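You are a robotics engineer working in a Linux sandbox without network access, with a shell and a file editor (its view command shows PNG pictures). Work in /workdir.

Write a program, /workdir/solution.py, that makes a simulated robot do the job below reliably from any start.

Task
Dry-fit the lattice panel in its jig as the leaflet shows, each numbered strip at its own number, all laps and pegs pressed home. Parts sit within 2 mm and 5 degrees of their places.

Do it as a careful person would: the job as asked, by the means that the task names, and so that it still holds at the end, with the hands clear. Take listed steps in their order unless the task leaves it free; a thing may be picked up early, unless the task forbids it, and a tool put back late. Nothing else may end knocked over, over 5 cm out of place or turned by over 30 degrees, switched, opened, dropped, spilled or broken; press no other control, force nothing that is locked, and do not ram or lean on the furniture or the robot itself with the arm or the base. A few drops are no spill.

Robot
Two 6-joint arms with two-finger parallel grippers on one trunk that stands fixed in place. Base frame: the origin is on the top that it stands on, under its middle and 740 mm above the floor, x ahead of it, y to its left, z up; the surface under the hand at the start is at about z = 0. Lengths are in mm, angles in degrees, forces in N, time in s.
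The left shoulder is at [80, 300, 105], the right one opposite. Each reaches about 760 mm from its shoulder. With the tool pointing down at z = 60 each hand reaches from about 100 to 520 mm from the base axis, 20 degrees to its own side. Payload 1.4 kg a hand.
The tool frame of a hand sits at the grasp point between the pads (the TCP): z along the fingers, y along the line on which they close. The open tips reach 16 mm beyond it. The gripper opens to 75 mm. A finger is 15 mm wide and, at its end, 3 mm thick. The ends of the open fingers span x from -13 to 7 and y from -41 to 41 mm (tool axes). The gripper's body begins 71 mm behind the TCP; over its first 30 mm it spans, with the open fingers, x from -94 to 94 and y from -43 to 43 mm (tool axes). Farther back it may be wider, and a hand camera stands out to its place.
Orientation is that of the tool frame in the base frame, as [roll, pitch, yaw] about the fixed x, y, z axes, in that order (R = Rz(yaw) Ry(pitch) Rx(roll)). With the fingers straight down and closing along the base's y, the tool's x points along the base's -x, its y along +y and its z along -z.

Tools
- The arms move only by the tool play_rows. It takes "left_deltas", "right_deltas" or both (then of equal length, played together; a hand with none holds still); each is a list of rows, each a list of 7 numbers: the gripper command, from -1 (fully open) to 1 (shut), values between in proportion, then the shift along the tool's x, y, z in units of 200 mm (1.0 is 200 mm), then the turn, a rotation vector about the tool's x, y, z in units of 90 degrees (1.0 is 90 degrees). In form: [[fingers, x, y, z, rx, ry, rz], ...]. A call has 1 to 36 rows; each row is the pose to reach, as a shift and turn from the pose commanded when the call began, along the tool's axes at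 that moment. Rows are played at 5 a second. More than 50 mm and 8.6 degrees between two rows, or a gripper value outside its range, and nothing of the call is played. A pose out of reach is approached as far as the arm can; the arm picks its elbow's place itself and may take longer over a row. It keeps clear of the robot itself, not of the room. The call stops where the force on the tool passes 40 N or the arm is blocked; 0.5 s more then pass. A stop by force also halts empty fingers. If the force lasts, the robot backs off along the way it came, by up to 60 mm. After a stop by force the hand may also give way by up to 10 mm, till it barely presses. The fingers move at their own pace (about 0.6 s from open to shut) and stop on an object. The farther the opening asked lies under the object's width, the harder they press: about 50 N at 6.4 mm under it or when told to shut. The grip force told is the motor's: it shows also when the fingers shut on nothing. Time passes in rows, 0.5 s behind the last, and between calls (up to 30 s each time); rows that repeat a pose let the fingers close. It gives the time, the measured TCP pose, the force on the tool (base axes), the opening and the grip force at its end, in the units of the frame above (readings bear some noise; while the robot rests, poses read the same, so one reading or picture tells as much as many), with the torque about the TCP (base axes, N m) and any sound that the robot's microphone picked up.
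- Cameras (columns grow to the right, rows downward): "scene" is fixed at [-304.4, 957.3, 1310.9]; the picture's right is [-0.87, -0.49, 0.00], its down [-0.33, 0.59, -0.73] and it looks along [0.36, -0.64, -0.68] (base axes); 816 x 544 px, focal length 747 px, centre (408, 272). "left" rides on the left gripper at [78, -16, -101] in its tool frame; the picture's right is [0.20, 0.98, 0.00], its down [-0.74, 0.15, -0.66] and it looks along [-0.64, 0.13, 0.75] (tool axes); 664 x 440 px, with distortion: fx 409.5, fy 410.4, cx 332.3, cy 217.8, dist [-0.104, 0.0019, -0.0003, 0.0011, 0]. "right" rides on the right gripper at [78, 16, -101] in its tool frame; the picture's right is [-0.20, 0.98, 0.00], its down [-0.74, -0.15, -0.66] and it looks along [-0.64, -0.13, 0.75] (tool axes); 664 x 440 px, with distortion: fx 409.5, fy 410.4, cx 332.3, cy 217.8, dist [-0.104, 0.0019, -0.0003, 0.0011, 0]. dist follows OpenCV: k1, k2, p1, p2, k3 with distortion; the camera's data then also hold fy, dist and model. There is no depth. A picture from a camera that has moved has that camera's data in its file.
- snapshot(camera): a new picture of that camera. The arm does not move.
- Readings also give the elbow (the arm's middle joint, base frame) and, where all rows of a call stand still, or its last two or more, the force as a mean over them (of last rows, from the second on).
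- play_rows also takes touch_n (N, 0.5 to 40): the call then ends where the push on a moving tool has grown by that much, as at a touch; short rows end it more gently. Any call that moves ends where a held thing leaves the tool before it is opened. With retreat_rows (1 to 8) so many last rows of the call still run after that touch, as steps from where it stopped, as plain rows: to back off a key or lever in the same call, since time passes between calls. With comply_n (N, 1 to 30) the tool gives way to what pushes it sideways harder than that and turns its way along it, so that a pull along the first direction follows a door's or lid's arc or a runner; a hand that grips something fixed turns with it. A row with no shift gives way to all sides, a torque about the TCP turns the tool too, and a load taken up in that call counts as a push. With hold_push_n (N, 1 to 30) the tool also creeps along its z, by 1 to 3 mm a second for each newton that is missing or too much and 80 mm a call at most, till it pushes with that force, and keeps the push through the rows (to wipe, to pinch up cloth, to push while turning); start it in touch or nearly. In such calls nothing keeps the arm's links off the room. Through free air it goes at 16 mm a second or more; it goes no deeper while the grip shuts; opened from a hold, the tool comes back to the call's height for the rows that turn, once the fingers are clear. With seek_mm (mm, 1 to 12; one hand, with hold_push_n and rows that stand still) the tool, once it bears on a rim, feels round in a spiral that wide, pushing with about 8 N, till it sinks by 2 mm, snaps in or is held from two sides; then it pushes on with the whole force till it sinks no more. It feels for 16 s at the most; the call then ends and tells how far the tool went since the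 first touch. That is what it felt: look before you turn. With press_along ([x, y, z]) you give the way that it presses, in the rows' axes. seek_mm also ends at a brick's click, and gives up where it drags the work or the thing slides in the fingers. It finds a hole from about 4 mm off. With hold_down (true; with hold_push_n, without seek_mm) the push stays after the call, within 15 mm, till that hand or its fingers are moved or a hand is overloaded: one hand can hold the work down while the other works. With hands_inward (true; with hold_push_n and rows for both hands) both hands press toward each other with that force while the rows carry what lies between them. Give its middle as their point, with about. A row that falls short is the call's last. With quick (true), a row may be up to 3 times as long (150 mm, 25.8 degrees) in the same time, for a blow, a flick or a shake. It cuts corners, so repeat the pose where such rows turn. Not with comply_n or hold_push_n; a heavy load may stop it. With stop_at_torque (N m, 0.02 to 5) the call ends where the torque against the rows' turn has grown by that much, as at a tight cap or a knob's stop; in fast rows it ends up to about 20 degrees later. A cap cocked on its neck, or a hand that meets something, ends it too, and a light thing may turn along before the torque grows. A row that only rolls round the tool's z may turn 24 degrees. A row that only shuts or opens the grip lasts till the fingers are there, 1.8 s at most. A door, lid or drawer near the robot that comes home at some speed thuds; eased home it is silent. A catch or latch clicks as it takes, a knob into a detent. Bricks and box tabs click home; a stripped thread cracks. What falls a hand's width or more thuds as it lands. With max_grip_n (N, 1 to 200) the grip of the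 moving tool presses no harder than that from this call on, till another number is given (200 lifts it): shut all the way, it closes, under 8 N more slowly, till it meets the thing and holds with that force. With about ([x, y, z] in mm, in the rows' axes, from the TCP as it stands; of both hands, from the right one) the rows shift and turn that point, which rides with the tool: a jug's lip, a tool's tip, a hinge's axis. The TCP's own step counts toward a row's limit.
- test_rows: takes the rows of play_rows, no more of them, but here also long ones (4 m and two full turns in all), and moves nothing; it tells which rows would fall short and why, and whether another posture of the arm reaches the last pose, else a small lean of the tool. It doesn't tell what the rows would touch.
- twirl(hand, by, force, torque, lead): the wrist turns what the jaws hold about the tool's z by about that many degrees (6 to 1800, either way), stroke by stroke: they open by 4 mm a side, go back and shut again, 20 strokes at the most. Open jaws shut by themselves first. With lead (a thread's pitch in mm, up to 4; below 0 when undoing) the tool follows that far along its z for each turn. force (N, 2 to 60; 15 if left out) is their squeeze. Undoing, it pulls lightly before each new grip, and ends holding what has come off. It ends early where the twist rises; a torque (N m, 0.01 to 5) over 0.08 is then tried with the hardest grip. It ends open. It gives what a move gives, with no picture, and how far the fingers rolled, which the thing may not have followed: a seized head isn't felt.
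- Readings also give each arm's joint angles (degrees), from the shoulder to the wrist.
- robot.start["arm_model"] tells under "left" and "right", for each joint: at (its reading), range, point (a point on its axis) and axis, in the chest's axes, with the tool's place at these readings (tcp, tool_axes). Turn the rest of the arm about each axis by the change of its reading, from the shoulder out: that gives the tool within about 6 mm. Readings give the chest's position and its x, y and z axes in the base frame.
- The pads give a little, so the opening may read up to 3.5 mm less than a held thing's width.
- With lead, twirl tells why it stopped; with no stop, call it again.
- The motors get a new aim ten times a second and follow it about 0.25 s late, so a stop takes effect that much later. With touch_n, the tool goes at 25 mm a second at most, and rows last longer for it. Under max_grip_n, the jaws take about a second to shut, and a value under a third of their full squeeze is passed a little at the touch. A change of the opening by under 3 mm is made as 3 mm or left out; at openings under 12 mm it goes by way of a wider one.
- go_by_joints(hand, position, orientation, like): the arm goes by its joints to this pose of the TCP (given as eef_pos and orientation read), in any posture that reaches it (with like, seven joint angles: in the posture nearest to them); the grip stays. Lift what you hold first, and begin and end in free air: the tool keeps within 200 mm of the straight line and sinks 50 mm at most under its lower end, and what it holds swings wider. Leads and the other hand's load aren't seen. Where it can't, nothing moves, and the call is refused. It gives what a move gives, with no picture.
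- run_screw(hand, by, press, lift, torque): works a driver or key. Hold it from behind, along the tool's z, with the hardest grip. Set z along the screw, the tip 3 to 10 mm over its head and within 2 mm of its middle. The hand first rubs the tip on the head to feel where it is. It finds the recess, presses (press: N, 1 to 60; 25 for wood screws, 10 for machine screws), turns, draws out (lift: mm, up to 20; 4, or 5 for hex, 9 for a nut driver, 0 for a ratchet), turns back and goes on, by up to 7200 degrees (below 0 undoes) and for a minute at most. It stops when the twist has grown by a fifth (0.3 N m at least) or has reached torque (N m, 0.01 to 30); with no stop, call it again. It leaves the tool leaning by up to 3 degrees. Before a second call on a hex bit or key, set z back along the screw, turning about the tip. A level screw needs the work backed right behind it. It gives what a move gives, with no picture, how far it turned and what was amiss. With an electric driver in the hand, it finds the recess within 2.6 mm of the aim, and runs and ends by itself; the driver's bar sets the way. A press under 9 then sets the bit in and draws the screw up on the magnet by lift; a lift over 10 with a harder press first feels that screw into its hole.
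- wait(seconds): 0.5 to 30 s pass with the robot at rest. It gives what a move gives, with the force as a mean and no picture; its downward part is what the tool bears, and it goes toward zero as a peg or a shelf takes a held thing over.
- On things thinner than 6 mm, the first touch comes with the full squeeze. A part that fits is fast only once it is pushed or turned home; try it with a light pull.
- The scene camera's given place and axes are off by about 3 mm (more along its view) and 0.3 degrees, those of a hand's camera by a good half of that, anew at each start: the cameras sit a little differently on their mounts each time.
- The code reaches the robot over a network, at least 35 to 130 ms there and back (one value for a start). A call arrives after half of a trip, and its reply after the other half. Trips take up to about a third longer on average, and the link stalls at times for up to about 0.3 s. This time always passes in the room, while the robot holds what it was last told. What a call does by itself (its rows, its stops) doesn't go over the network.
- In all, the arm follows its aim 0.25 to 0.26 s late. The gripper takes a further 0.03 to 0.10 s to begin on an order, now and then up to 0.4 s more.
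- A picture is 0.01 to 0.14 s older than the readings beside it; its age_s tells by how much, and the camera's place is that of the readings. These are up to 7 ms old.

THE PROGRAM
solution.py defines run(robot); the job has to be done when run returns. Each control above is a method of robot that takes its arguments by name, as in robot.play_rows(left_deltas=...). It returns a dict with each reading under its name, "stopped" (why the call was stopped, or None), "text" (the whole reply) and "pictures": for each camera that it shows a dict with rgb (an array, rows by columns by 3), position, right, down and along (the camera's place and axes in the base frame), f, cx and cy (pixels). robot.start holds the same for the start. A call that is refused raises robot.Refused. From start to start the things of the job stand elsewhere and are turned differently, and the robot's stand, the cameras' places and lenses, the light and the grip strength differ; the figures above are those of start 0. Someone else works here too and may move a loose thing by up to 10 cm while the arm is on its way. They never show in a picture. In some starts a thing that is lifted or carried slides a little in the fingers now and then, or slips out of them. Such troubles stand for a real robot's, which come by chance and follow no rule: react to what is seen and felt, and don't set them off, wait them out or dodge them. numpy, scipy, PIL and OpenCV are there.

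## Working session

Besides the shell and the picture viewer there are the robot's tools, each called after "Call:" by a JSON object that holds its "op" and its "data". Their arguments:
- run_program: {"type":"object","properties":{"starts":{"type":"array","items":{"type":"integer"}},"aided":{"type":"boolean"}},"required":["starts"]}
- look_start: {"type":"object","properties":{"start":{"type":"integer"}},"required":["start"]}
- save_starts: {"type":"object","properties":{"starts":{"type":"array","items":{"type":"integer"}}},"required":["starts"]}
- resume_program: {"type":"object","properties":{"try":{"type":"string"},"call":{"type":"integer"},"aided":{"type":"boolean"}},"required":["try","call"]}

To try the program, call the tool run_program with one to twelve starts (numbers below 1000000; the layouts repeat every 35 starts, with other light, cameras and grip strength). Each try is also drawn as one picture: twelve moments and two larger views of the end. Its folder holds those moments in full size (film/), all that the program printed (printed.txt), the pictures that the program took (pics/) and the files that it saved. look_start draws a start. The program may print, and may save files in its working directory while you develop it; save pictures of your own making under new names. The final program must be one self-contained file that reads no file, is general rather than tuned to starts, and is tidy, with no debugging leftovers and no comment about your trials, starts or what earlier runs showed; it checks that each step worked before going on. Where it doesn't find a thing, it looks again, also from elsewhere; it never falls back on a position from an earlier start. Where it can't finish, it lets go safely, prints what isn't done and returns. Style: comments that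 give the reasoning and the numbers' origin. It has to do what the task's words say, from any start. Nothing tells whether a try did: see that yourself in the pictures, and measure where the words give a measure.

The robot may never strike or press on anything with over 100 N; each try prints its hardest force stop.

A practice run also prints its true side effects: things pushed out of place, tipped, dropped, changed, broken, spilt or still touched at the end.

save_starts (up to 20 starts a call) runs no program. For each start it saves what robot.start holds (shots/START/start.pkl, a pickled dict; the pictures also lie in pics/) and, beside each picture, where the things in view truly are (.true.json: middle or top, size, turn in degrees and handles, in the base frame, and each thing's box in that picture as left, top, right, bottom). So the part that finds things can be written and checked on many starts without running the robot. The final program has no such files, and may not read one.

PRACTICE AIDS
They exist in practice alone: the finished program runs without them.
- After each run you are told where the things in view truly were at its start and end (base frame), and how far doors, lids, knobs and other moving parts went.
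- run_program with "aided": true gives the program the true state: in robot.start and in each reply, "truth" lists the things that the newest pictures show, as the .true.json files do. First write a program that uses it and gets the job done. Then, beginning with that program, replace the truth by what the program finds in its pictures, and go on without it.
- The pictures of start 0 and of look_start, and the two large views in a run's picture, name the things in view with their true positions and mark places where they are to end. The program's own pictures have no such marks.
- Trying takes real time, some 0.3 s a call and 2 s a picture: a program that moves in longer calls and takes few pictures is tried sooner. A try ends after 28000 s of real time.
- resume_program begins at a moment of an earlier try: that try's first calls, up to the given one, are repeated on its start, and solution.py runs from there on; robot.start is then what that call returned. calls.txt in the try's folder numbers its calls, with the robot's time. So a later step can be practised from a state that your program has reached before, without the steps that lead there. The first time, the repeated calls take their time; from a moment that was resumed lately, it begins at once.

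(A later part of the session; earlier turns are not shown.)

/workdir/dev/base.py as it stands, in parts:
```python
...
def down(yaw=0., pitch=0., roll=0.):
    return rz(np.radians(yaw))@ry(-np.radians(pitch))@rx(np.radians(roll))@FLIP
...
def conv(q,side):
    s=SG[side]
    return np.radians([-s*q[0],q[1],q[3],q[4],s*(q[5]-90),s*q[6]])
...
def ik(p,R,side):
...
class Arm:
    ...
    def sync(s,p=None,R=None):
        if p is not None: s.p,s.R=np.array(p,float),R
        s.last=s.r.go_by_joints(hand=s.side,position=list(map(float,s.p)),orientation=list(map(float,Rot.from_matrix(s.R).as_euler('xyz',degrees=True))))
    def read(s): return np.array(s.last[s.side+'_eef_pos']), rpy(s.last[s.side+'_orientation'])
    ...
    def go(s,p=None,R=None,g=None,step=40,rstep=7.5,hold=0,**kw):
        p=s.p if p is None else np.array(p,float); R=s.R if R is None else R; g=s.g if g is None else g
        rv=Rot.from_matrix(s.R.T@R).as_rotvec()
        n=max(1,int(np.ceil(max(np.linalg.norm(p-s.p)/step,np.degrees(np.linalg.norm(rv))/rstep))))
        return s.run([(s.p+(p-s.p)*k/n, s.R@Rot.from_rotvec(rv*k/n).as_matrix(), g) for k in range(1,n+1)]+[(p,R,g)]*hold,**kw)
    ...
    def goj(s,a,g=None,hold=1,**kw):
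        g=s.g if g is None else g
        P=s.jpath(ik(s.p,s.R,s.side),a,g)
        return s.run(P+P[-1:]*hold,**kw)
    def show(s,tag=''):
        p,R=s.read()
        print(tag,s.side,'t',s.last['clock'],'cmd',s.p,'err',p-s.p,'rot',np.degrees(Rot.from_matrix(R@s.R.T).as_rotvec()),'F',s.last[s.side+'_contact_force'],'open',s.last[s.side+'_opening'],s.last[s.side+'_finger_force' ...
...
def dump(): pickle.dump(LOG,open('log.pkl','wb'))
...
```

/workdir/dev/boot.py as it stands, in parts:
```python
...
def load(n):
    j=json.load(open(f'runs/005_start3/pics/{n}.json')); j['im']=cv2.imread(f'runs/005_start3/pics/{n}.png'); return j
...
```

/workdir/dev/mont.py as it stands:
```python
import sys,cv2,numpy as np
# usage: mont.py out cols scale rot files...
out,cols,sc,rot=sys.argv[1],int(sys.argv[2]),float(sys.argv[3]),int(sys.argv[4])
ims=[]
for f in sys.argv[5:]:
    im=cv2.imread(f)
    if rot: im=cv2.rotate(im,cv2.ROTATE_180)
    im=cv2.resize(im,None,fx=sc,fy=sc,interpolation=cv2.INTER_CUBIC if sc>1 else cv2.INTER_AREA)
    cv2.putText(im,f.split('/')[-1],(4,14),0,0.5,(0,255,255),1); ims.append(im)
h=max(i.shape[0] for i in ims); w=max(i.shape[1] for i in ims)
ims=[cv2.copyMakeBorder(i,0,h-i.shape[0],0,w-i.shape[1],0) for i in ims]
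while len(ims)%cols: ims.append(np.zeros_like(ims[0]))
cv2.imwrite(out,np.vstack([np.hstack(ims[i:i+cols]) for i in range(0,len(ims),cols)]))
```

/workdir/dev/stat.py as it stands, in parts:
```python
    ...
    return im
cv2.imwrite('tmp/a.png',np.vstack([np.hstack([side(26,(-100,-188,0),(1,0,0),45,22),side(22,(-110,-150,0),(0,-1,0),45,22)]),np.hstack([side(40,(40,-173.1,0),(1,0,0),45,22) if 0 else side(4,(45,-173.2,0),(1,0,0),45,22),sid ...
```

```bash
cd /workdir; cat > dev/e4.py <<'EOF'
def run(robot):
    R=Arm(robot,'right'); A=R
    A.sync(A.p+[0,0,5],A.R)
    p0=np.array([330,-170,80.]); a0=ik(p0,down(20),'right')
    A.goj(a0)
    out={}
    def rec(k): out.setdefault(k,[]).append(np.r_[A.p-p0,A.read()[0]-p0,np.degrees(ik(A.p,A.R,'right')-a0),np.degrees(conv(A.last['right_joint angles'],'right')-a0)])
    for k in range(12): A.go(hold=1); rec('same')
    for ax in range(3):
        for d in list(np.arange(0,12,.4))+list(np.arange(12,-.1,-.4)):
            A.go(p0+np.eye(3)[ax]*d); rec(ax)
    for k in range(10):
        A.go(p0+[0,0,25]); A.go(p0,step=5); rec('vert')
    pickle.dump(out,open('out.pkl','wb'))
    A.go([330,-170,60],down(20),g=1,hold=3); A.show()
    A.go([330,-170,10],step=5,touch_n=5); A.show('touch'); print(A.last['text'])
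    for k in range(8):
        A.go(A.p-[0,0,2],hold=2); A.show('deeper')
    A.go(A.p+[0,0,30]); A.show()
    A.go(A.p-[0,0,12]); A.show()
    A.go(hold=12,hold_push_n=15); A.show('push');print(A.last['text'])
    A.go(hold=2); A.show('after')
    A.go(A.p+[0,0,30]); A.show()
    dump()
EOF
cat dev/base.py dev/e4.py > solution.py
```

```text
(no output)
```

Call:
{"op": "run_program", "data": {"starts": [2]}}

```text
start 2: the program ran to its end; ended at 197 s after 232 calls; force stops 0; side effects: none; picture: runs/008_start2/film.png
truly, at the start (base frame, mm): frame stile middle [250.0, -419.0, 8.0], turned 1.0 degrees; frame rail middle [316.0, -583.0, 8.0], turned 27.0 degrees; frame stile middle [372.0, -472.0, 8.0], turned 0.0 degrees; frame rail middle [567.0, -577.0, 8.0], turned -131.0 degrees; numbered cross strip middle [128.0, 120.0, 9.0], turned -46.0 degrees; numbered cross strip middle [253.0, 105.0, 16.0], turned -90.0 degrees; numbered cross strip middle [294.0, 105.0, 16.0], turned -90.0 degrees; numbered cross strip middle [335.0, 105.0, 16.0], turned -90.0 degrees; numbered cross strip middle [376.0, 105.0, 16.0], turned -90.0 degrees; numbered cross strip middle [417.0, 105.0, 16.0], turned -90.0 degrees; numbered cross strip middle [458.0, 105.0, 16.0], turned -90.0 degrees; long notched strip middle [461.0, -185.0, 16.0], turned -90.0 degrees; long notched strip middle [499.0, -185.0, 16.0], turned -90.0 degrees; corner peg middle [267.0, 220.0, 23.0], turned -90.0 degrees; corner peg middle [312.0, 220.0, 23.0], turned -90.0 degrees; corner peg middle [357.0, 220.0, 23.0], turned -90.0 degrees
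truly, at the end (base frame, mm): frame stile middle [250.0, -419.0, 8.0], turned 1.0 degrees; frame rail middle [316.0, -583.0, 8.0], turned 27.0 degrees; frame stile middle [372.0, -472.0, 8.0], turned 0.0 degrees; frame rail middle [567.0, -577.0, 8.0], turned -131.0 degrees; numbered cross strip middle [128.0, 120.0, 9.0], turned -46.0 degrees; numbered cross strip middle [253.0, 105.0, 16.0], turned -90.0 degrees; numbered cross strip middle [294.0, 105.0, 16.0], turned -90.0 degrees; numbered cross strip middle [335.0, 105.0, 16.0], turned -90.0 degrees; numbered cross strip middle [376.0, 105.0, 16.0], turned -90.0 degrees; numbered cross strip middle [417.0, 105.0, 16.0], turned -90.0 degrees; numbered cross strip middle [458.0, 105.0, 16.0], turned -90.0 degrees; long notched strip middle [461.0, -185.0, 16.0], turned -90.0 degrees; long notched strip middle [499.0, -185.0, 16.0], turned -90.0 degrees; corner peg middle [267.0, 220.0, 23.0], turned -90.0 degrees; corner peg middle [312.0, 220.0, 23.0], turned -90.0 degrees; corner peg middle [357.0, 220.0, 23.0], turned -90.0 degrees

deeper right t 182.3 cmd [ 330.1 -169.2   26.1] err [0.2 0.  2. ] rot [0. 0. 0.] F [0.6, 0.1, 0.5] open 0.0 45.3 None
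deeper right t 183.5 cmd [ 330.1 -169.2   24.1] err [ 0.3 -0.1  3.9] rot [0. 0. 0.] F [0.6, 0.4, 2.8] open 0.0 45.2 None
deeper right t 184.7 cmd [ 330.1 -169.2   22.1] err [0.3 0.  5.8] rot [ 0.03 -0.09  0.  ] F [0.9, 0.0, 3.5] open 0.0 45.4 None
deeper right t 185.8 cmd [ 330.1 -169.2   20.1] err [0.2 0.1 7.8] rot [ 0.03 -0.09  0.  ] F [1.1, 1.0, 4.9] open 0.0 45.1 None
deeper right t 187.0 cmd [ 330.1 -169.2   18.1] err [0.3 0.  9.7] rot [ 0.03 -0.09  0.  ] F [0.8, 0.5, 7.4] open 0.0 44.9 None
deeper right t 188.2 cmd [ 330.1 -169.2   16.1] err [ 0.1  0.2 11.6] rot [ 0.1  -0.28  0.1 ] F [1.7, 1.9, 8.5] open 0.0 45.2 None
deeper right t 189.3 cmd [ 330.1 -169.2   14.1] err [ 0.3 -0.2 13.5] rot [ 0.1  -0.28  0.  ] F [1.1, 1.8, 11.3] open 0.0 45.9 None
deeper right t 190.5 cmd [ 330.1 -169.2   12.1] err [ 0.2  0.1 15.5] rot [ 0.1  -0.28  0.  ] F [0.9, -0.3, 10.3] open 0.0 46.0 None
 right t 191.2 cmd [ 330.1 -169.2   42.1] err [-3.7 -1.5 -4.4] rot [-0.6   1.06  0.1 ] F [-1.3, -0.6, -1.8] open 0.0 45.5 None
 right t 192.0 cmd [ 330.1 -169.2   30.1] err [ 0.1 -0.4  1.9] rot [ 0.03 -0.09  0.  ] F [0.3, 0.1, 1.0] open 0.0 45.3 None
push right t 195.2 cmd [ 330.1 -169.2   30.1] err [-0.2 -0.1 -2.6] rot [ 0.17 -0.47 -0.  ] F [1.0, 1.0, 14.1] open 0.0 45.4 None
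clock: 195.2
left_eef_pos: [394.7, 295.6, 114.4]
left_orientation: [-179.6, -1.5, -180.0]
left_contact_force: [-0.4, 0.0, 1.1]
left_mean force: [-0.04, -0.02, 0.03]
left_ft_torque: [0.02, 0.01, 0.02]
left_opening: 75.0
left_finger_force: 0.1
left_joint angles: [0.5, 25.3, 0.0, 76.1, 80.0, 89.6, 0.5]
left_elbow: [193.2, 299.0, 343.9]
right_eef_pos: [329.9, -169.3, 27.5]
right_orientation: [179.8, 0.7, -159.9]
right_contact_force: [1.0, 1.0, 14.1]
right_mean force: [1.48, 0.53, 12.12]
right_ft_torque: [-0.05, 0.07, -0.03]
right_opening: 0.0
right_finger_force: 45.4
right_joint angles: [25.0, 18.6, 0.0, 105.4, 55.3, 89.8, 4.9]
right_elbow: [154.1, -256.0, 355.0]
right joints allow a turn about the tool's z of: [120.0, -130.0]
chest position: [0.1, 0.0, 104.9]
chest axes: [[1.0, 0.0, 0.0002], [0.0, 1.0, -0.0001], [-0.0002, 0.0001, 1.0]]
after right t 196.3 cmd [ 330.1 -169.2   30.1] err [-0.2 -0.1 -2.6] rot [ 0.17 -0.47 -0.  ] F [1.8, -0.3, 14.8] open 0.0 44.9 None
 right t 197.1 cmd [ 330.1 -169.2   60.1] err [ -4.4  -2.6 -26.8] rot [-0.44  0.9   0.  ] F [-1.3, -0.7, -0.1] open 0.0 45.0 None
```

```bash
cd /workdir; D=$(ls -d runs/*|tail -1); python3 - <<EOF
import pickle,numpy as np
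np.set_printoptions(precision=2,suppress=True,linewidth=200)
o=pickle.load(open('$D/out.pkl','rb'))
print(np.array(o['same'])[:,[3,4,5,12,13,14,15,16,17]]); print(np.array(o['vert'])[:,[3,4,5,12,13,14,15,16,17]])
try:
    import matplotlib; matplotlib.use('agg'); import matplotlib.pyplot as plt
    f,ax=plt.subplots(3,2,figsize=(14,10))
    for k in range(3):
        a=np.array(o[k]); ax[k,0].plot(a[:,:3],':'); ax[k,0].set_prop_cycle(None); ax[k,0].plot(a[:,3:6],'.-'); ax[k,1].plot(a[:,6:12],':'); ax[k,1].set_prop_cycle(None); ax[k,1].plot(a[:,12:],'.-')
    plt.tight_layout(); plt.savefig('tmp/a.png')
except ImportError:
    import cv2
    im=np.full((900,1400,3),255,'u1'); col=[(255,0,0),(0,128,255),(0,160,0),(0,0,255),(160,0,160),(0,100,100)]
    for k in range(3):
        a=np.array(o[k])
        for c,(cm,rd,sc,off) in enumerate([(a[:,:3],a[:,3:6],16,220),(a[:,6:12],a[:,12:],45,150)]):
            for j in range(cm.shape[1]):
                for v,t in((cm[:,j],1),(rd[:,j],2)): cv2.polylines(im,[np.c_[c*700+10+np.arange(len(v))*11,k*300+off-v*sc].astype('i4')],False,col[j],t,cv2.LINE_AA)
    cv2.imwrite('tmp/a.png',im)
EOF
```

```text
[[-1.5   1.2   0.4   0.12  0.39 -0.54  0.74  0.4   0.08]
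 [-1.5   1.2   0.4   0.12  0.39 -0.54  0.74  0.4   0.08]
 [-1.5   1.2   0.4   0.12  0.39 -0.54  0.74  0.4   0.08]
 [-1.5   1.2   0.4   0.12  0.39 -0.54  0.74  0.4   0.08]
 [-1.5   1.2   0.4   0.12  0.39 -0.54  0.74  0.4   0.08]
 [-1.5   1.2   0.4   0.12  0.39 -0.54  0.74  0.4   0.08]
 [-1.5   1.2   0.4   0.12  0.39 -0.54  0.74  0.4   0.08]
 [-1.5   1.2   0.4   0.12  0.39 -0.54  0.74  0.4   0.08]
 [-1.5   1.2   0.4   0.12  0.39 -0.54  0.74  0.4   0.08]
 [-1.5   1.2   0.4   0.12  0.39 -0.54  0.74  0.4   0.08]
 [-1.5   1.2   0.4   0.12  0.39 -0.54  0.74  0.4   0.08]
 [-1.5   1.2   0.4   0.12  0.39 -0.54  0.74  0.4   0.08]]
[[ 0.2   1.6   2.8   0.12 -0.01 -0.74  0.54  0.2  -0.12]
 [-0.4   1.3   2.    0.12 -0.01 -0.44  0.44  0.2  -0.12]
 [-0.2   1.9   2.3   0.22 -0.01 -0.54  0.54  0.2  -0.22]
 [-0.1   2.    3.    0.22 -0.01 -0.74  0.64  0.2  -0.22]
 [-0.3   1.6   2.4   0.12 -0.01 -0.64  0.64  0.2  -0.22]
 [ 0.2   1.4   2.2   0.12 -0.01 -0.54  0.44  0.2  -0.12]
 [-0.6   1.9   1.2   0.22 -0.01 -0.34  0.34  0.2  -0.12]
 [ 0.5   1.7   3.4   0.12 -0.01 -0.74  0.64  0.2  -0.12]
 [-0.2   1.4   1.8   0.12 -0.01 -0.44  0.34  0.2  -0.12]
 [-1.9   1.1   1.3   0.22 -0.01 -0.14  0.44  0.2  -0.12]]
```

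View /workdir/tmp/a.png

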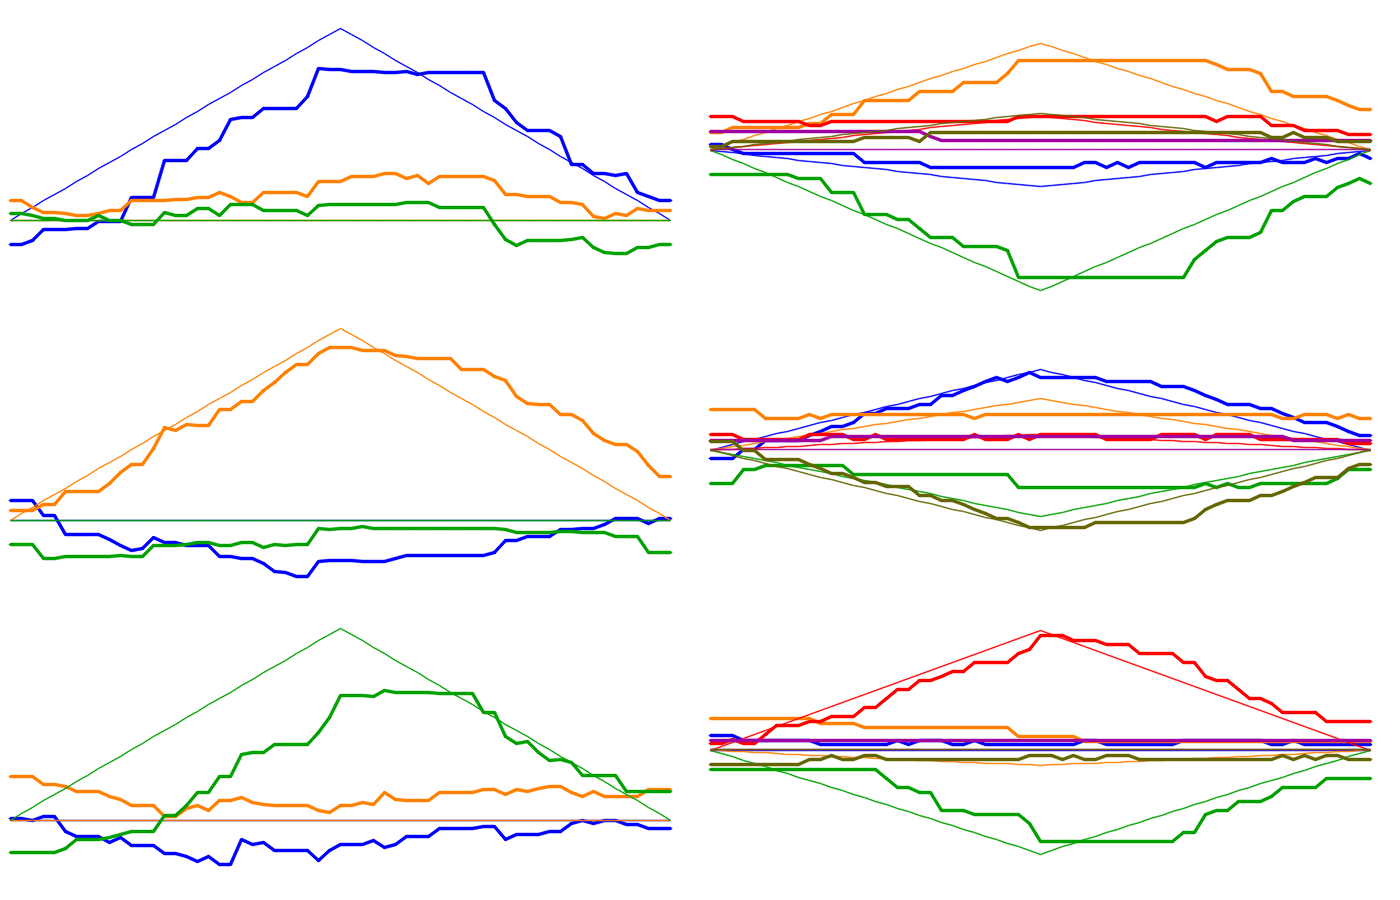

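```bash
cd /workdir
python3 dev/mont.py tmp/a.png 2 1 0 shots/{6,11,22,21,19,23}/pics/000_scene.png
```

```text
(no output)
```

View /workdir/tmp/a.png

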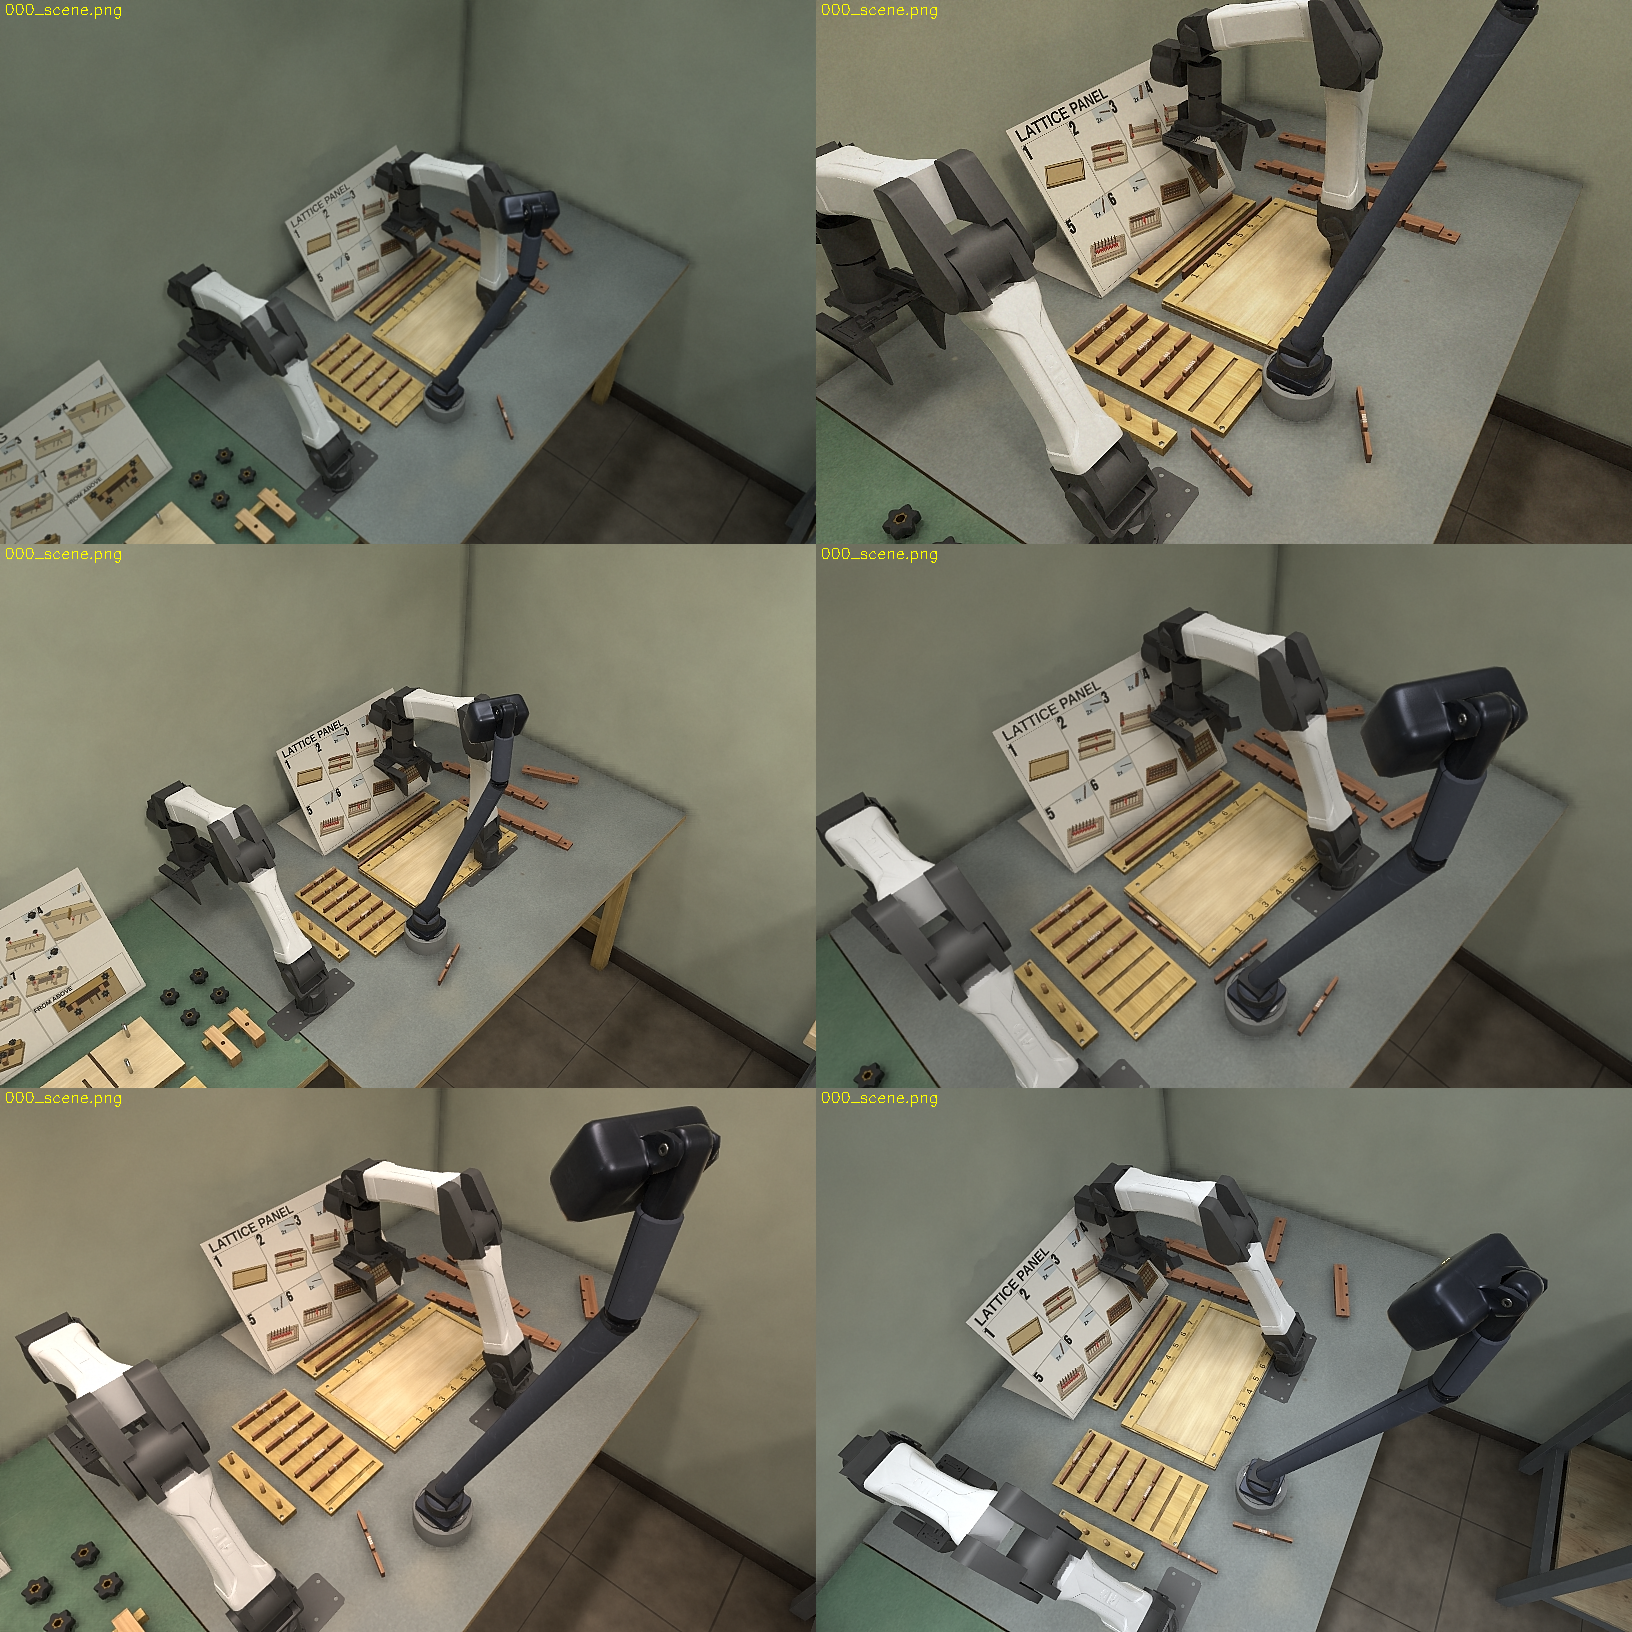

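```bash
cd /workdir && ls -la . dev tmp runs | head -120
```

```text
.:
total 44
drwxr-xr-x  8 agent agent 4096 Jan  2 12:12 .
drwxr-xr-x 22 root  root  4096 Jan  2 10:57 ..
drwxr-xr-x  2 agent agent 4096 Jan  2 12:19 dev
drwxr-xr-x  2 agent agent 4096 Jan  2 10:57 pics
drwxr-xr-x  8 agent agent 4096 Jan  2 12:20 runs
drwxr-xr-x 37 agent agent 4096 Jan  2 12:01 shots
-rw-r--r--  1 agent agent 6797 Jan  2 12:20 solution.py
drwxr-xr-x  3 agent agent 4096 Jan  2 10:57 start0
drwxr-xr-x  2 agent agent 4096 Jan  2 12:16 tmp

dev:
total 88
drwxr-xr-x 2 agent agent 4096 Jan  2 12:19 .
drwxr-xr-x 8 agent agent 4096 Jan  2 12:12 ..
-rw-r--r-- 1 agent agent 5734 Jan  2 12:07 base.py
-rw-r--r-- 1 agent agent 3348 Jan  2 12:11 boot.py
-rw-r--r-- 1 agent agent 2999 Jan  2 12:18 cal0.py
-rw-r--r-- 1 agent agent  793 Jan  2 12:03 e1.py
-rw-r--r-- 1 agent agent  920 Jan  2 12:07 e2.py
-rw-r--r-- 1 agent agent  347 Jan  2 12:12 e3.py
-rw-r--r-- 1 agent agent 1063 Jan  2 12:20 e4.py
-rw-r--r-- 1 agent agent  615 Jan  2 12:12 fing.py
-rw-r--r-- 1 agent agent 3257 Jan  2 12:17 geo0.py
-rw-r--r-- 1 agent agent  977 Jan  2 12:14 geo1.py
-rw-r--r-- 1 agent agent 1134 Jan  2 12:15 geo2.py
-rw-r--r-- 1 agent agent 3926 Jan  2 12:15 geo3.py
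-rw-r--r-- 1 agent agent 2163 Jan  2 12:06 kin0.py
-rw-r--r-- 1 agent agent  704 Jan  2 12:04 mont.py
-rw-r--r-- 1 agent agent 1650 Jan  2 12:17 stat.py
-rw-r--r-- 1 agent agent 1696 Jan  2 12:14 tri.py
-rw-r--r-- 1 agent agent 9355 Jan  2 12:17 vis0.py

runs:
total 32
drwxr-xr-x 8 agent agent 4096 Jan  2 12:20 .
drwxr-xr-x 8 agent agent 4096 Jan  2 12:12 ..
drwxr-xr-x 3 agent agent 4096 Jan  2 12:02 003_start5
drwxr-xr-x 4 agent agent 4096 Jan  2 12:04 004_start0
drwxr-xr-x 4 agent agent 4096 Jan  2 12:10 005_start3
drwxr-xr-x 4 agent agent 4096 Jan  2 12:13 006_start2
drwxr-xr-x 4 agent agent 4096 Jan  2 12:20 007_start2
drwxr-xr-x 4 agent agent 4096 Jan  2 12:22 008_start2

tmp:
total 21268
drwxr-xr-x 2 agent agent     4096 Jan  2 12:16 .
drwxr-xr-x 8 agent agent     4096 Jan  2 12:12 ..
-rw-r--r-- 1 agent agent  3900567 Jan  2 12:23 a.png
-rw-r--r-- 1 agent agent  3304596 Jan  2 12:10 b.png
-rw-r--r-- 1 agent agent    12563 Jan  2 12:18 ba.pkl
-rw-r--r-- 1 agent agent 14516080 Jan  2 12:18 bar.pkl
-rw-r--r-- 1 agent agent    10416 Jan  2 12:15 cams.pkl
-rw-r--r-- 1 agent agent    16252 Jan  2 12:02 truth.txt
```

```bash
cd /workdir && cat dev/base.py
```

```text
import numpy as np, cv2, pickle, json, time
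from scipy.spatial.transform import Rotation as Rot
np.set_printoptions(precision=2, suppress=True, linewidth=200)
def rpy(o): return Rot.from_euler('xyz', o, degrees=True).as_matrix()
def rx(a): c,s=np.cos(a),np.sin(a); return np.array([[1,0,0],[0,c,-s],[0,s,c]])
def ry(a): c,s=np.cos(a),np.sin(a); return np.array([[c,0,s],[0,1,0],[-s,0,c]])
def rz(a): c,s=np.cos(a),np.sin(a); return np.array([[c,-s,0],[s,c,0],[0,0,1]])
FLIP=np.diag([-1.,1,-1])
def down(yaw=0., pitch=0., roll=0.):
    return rz(np.radians(yaw))@ry(-np.radians(pitch))@rx(np.radians(roll))@FLIP
SG={'left':1,'right':-1}
def conv(q,side):
    s=SG[side]
    return np.radians([-s*q[0],q[1],q[3],q[4],s*(q[5]-90),s*q[6]])
def fk(a,side):
    R=rz(a[0]); p=np.array([60,SG[side]*300,105.])+R@[20,0,0]
    R=R@ry(a[1]); p=p+R@[0,0,264]
    R=R@ry(a[2]); p=p+R@[-60,0,245]
    R=R@ry(a[3]-np.pi); p=p+R@[0,0,-74]
    R=R@rx(a[4])@rz(a[5]); p=p+R@[-44,0,-166.3]
    return p,R@FLIP
def ik(p,R,side):
    Q=R@FLIP; w=p-Q@[-44,0,-166.3]-[60,SG[side]*300,105.]
    a0=np.arctan2(w[1],w[0]); M=rz(-a0)@Q
    a4=np.arcsin(-M[1,2]); b=np.arctan2(M[0,2],M[2,2]); a5=np.arctan2(M[1,0],M[1,1])
    x=np.hypot(w[0],w[1])-20+74*np.sin(b); z=w[2]+74*np.cos(b)
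    L2=np.hypot(60,245); c=(x*x+z*z-264**2-L2**2)/(2*264*L2)
    if abs(c)>1: return None
    e=np.arccos(c); a1=np.arctan2(x,z)-np.arctan2(L2*np.sin(e),264+L2*c); a2=e+np.arctan2(60,245)
    return np.array([a0,a1,a2,b+np.pi-a1-a2,a4,a5])
def margin(a,side):
    if a is None: return -99
    d=np.degrees(a); lo=np.array([-173 if side=='left' else -148,-88,20,-88,-88,-118]); hi=np.array([148 if side=='left' else 173,118,175,88,88,118])
    return min((d-lo).min(),(hi-d).min())
CAM={'left':(np.array([78.4,-15.8,-101.5]),Rot.from_rotvec([-34.354,-27.971,74.70],degrees=True).as_matrix()),
     'right':(np.array([78.4,15.9,-101.5]),Rot.from_rotvec([-29.514,-36.2475,96.824],degrees=True).as_matrix())}
LOG=[]
class Arm:
    def __init__(s, robot, side):
        s.r=robot; s.side=side; s.last=robot.start
        s.p=np.array(robot.start[side+'_eef_pos'],float); s.R=rpy(robot.start[side+'_orientation']); s.g=-1.
    def sync(s,p=None,R=None):
        if p is not None: s.p,s.R=np.array(p,float),R
        s.last=s.r.go_by_joints(hand=s.side,position=list(map(float,s.p)),orientation=list(map(float,Rot.from_matrix(s.R).as_euler('xyz',degrees=True))))
    def read(s): return np.array(s.last[s.side+'_eef_pos']), rpy(s.last[s.side+'_orientation'])
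    def play(s, poses, **kw):
        rows=[]
        for p,R,g in poses:
            rows.append([float(g)]+list(map(float,s.R.T@(p-s.p)/200))+list(map(float,Rot.from_matrix(s.R.T@R).as_rotvec()/(np.pi/2))))
        s.last=s.r.play_rows(**{s.side+'_deltas':rows},**kw)
        s.p,s.R,s.g=poses[-1][0].copy(),poses[-1][1].copy(),poses[-1][2]
        if 'out of reach' in s.last['text'] or s.last['stopped']:
            print('!!',[l for l in s.last['text'].split('\n') if 'reach' in l or 'stopped' in l]); s.p,s.R=s.read()
        LOG.append(dict(side=s.side,cmd=(s.p.copy(),s.R.copy(),s.g),kw=kw,rep={k:v for k,v in s.last.items() if k!='pictures'}))
        return s.last
    def run(s,poses,**kw):
        while poses:
            r=s.play(poses[:36],**kw); poses=poses[36:]
            if r['stopped']: break
        return r
    def go(s,p=None,R=None,g=None,step=40,rstep=7.5,hold=0,**kw):
        p=s.p if p is None else np.array(p,float); R=s.R if R is None else R; g=s.g if g is None else g
        rv=Rot.from_matrix(s.R.T@R).as_rotvec()
        n=max(1,int(np.ceil(max(np.linalg.norm(p-s.p)/step,np.degrees(np.linalg.norm(rv))/rstep))))
        return s.run([(s.p+(p-s.p)*k/n, s.R@Rot.from_rotvec(rv*k/n).as_matrix(), g) for k in range(1,n+1)]+[(p,R,g)]*hold,**kw)
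    def jpath(s,a0,a1,g):
        n=1
        while True:
            P=[fk(a0+(a1-a0)*k/n,s.side) for k in range(n+1)]
            if all(np.linalg.norm(b[0]-a[0])<45 and Rot.from_matrix(a[1].T@b[1]).magnitude()<np.radians(8) for a,b in zip(P,P[1:])): break
            n+=1
        return [(p,R,g) for p,R in P[1:]]
    def goj(s,a,g=None,hold=1,**kw):
        g=s.g if g is None else g
        P=s.jpath(ik(s.p,s.R,s.side),a,g)
        return s.run(P+P[-1:]*hold,**kw)
    def show(s,tag=''):
        p,R=s.read()
        print(tag,s.side,'t',s.last['clock'],'cmd',s.p,'err',p-s.p,'rot',np.degrees(Rot.from_matrix(R@s.R.T).as_rotvec()),'F',s.last[s.side+'_contact_force'],'open',s.last[s.side+'_opening'],s.last[s.side+'_finger_force'],s.last['stopped'])
    def snap(s,cam=None):
        r=s.r.snapshot(camera=cam or s.side)
        LOG.append(dict(side=s.side,cmd=(s.p.copy(),s.R.copy(),s.g),snap=cam or s.side,rep=r,state={k:v for k,v in s.last.items() if k!='pictures'}))
        return r
def dump(): pickle.dump(LOG,open('log.pkl','wb'))
HULL=np.array([[x,y,z] for x in(-94,94) for y in(-43,43) for z in(-71,-130)]+[[0,41,16],[0,-41,16]])
def free(p,R,jig,zmin=55):
    H=p+HULL@R.T
    return H[:,2].min()>zmin and (H[:,0]-0.3*H[:,2]).max()<jig[0]+200 and np.abs(H[:,1]).max()<800 and H[:,0].min()>40
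def sample_views(side,jig,targets,rng,a0,zmin=55,dist=(130,330)):
    out=[]
    for T in targets:
        for it in range(20000):
            R=down(rng.uniform(-170,170),rng.uniform(-25,25),rng.uniform(-15,15))
            Rc=R@CAM[side][1]; d=Rc@[rng.uniform(-.15,.15),rng.uniform(-.3,-.1),1]
            if d[2]>-0.75: continue
            c=np.array(T)-d*rng.uniform(*dist); p=c-R@CAM[side][0]
            a=ik(p,R,side)
            if margin(a,side)<4 or not free(p,R,jig,zmin): continue
            if all(free(*fk(a0+(a-a0)*k/10,side),jig,zmin-5) for k in range(1,10)):
                out.append(a); a0=a; break
    return out
```

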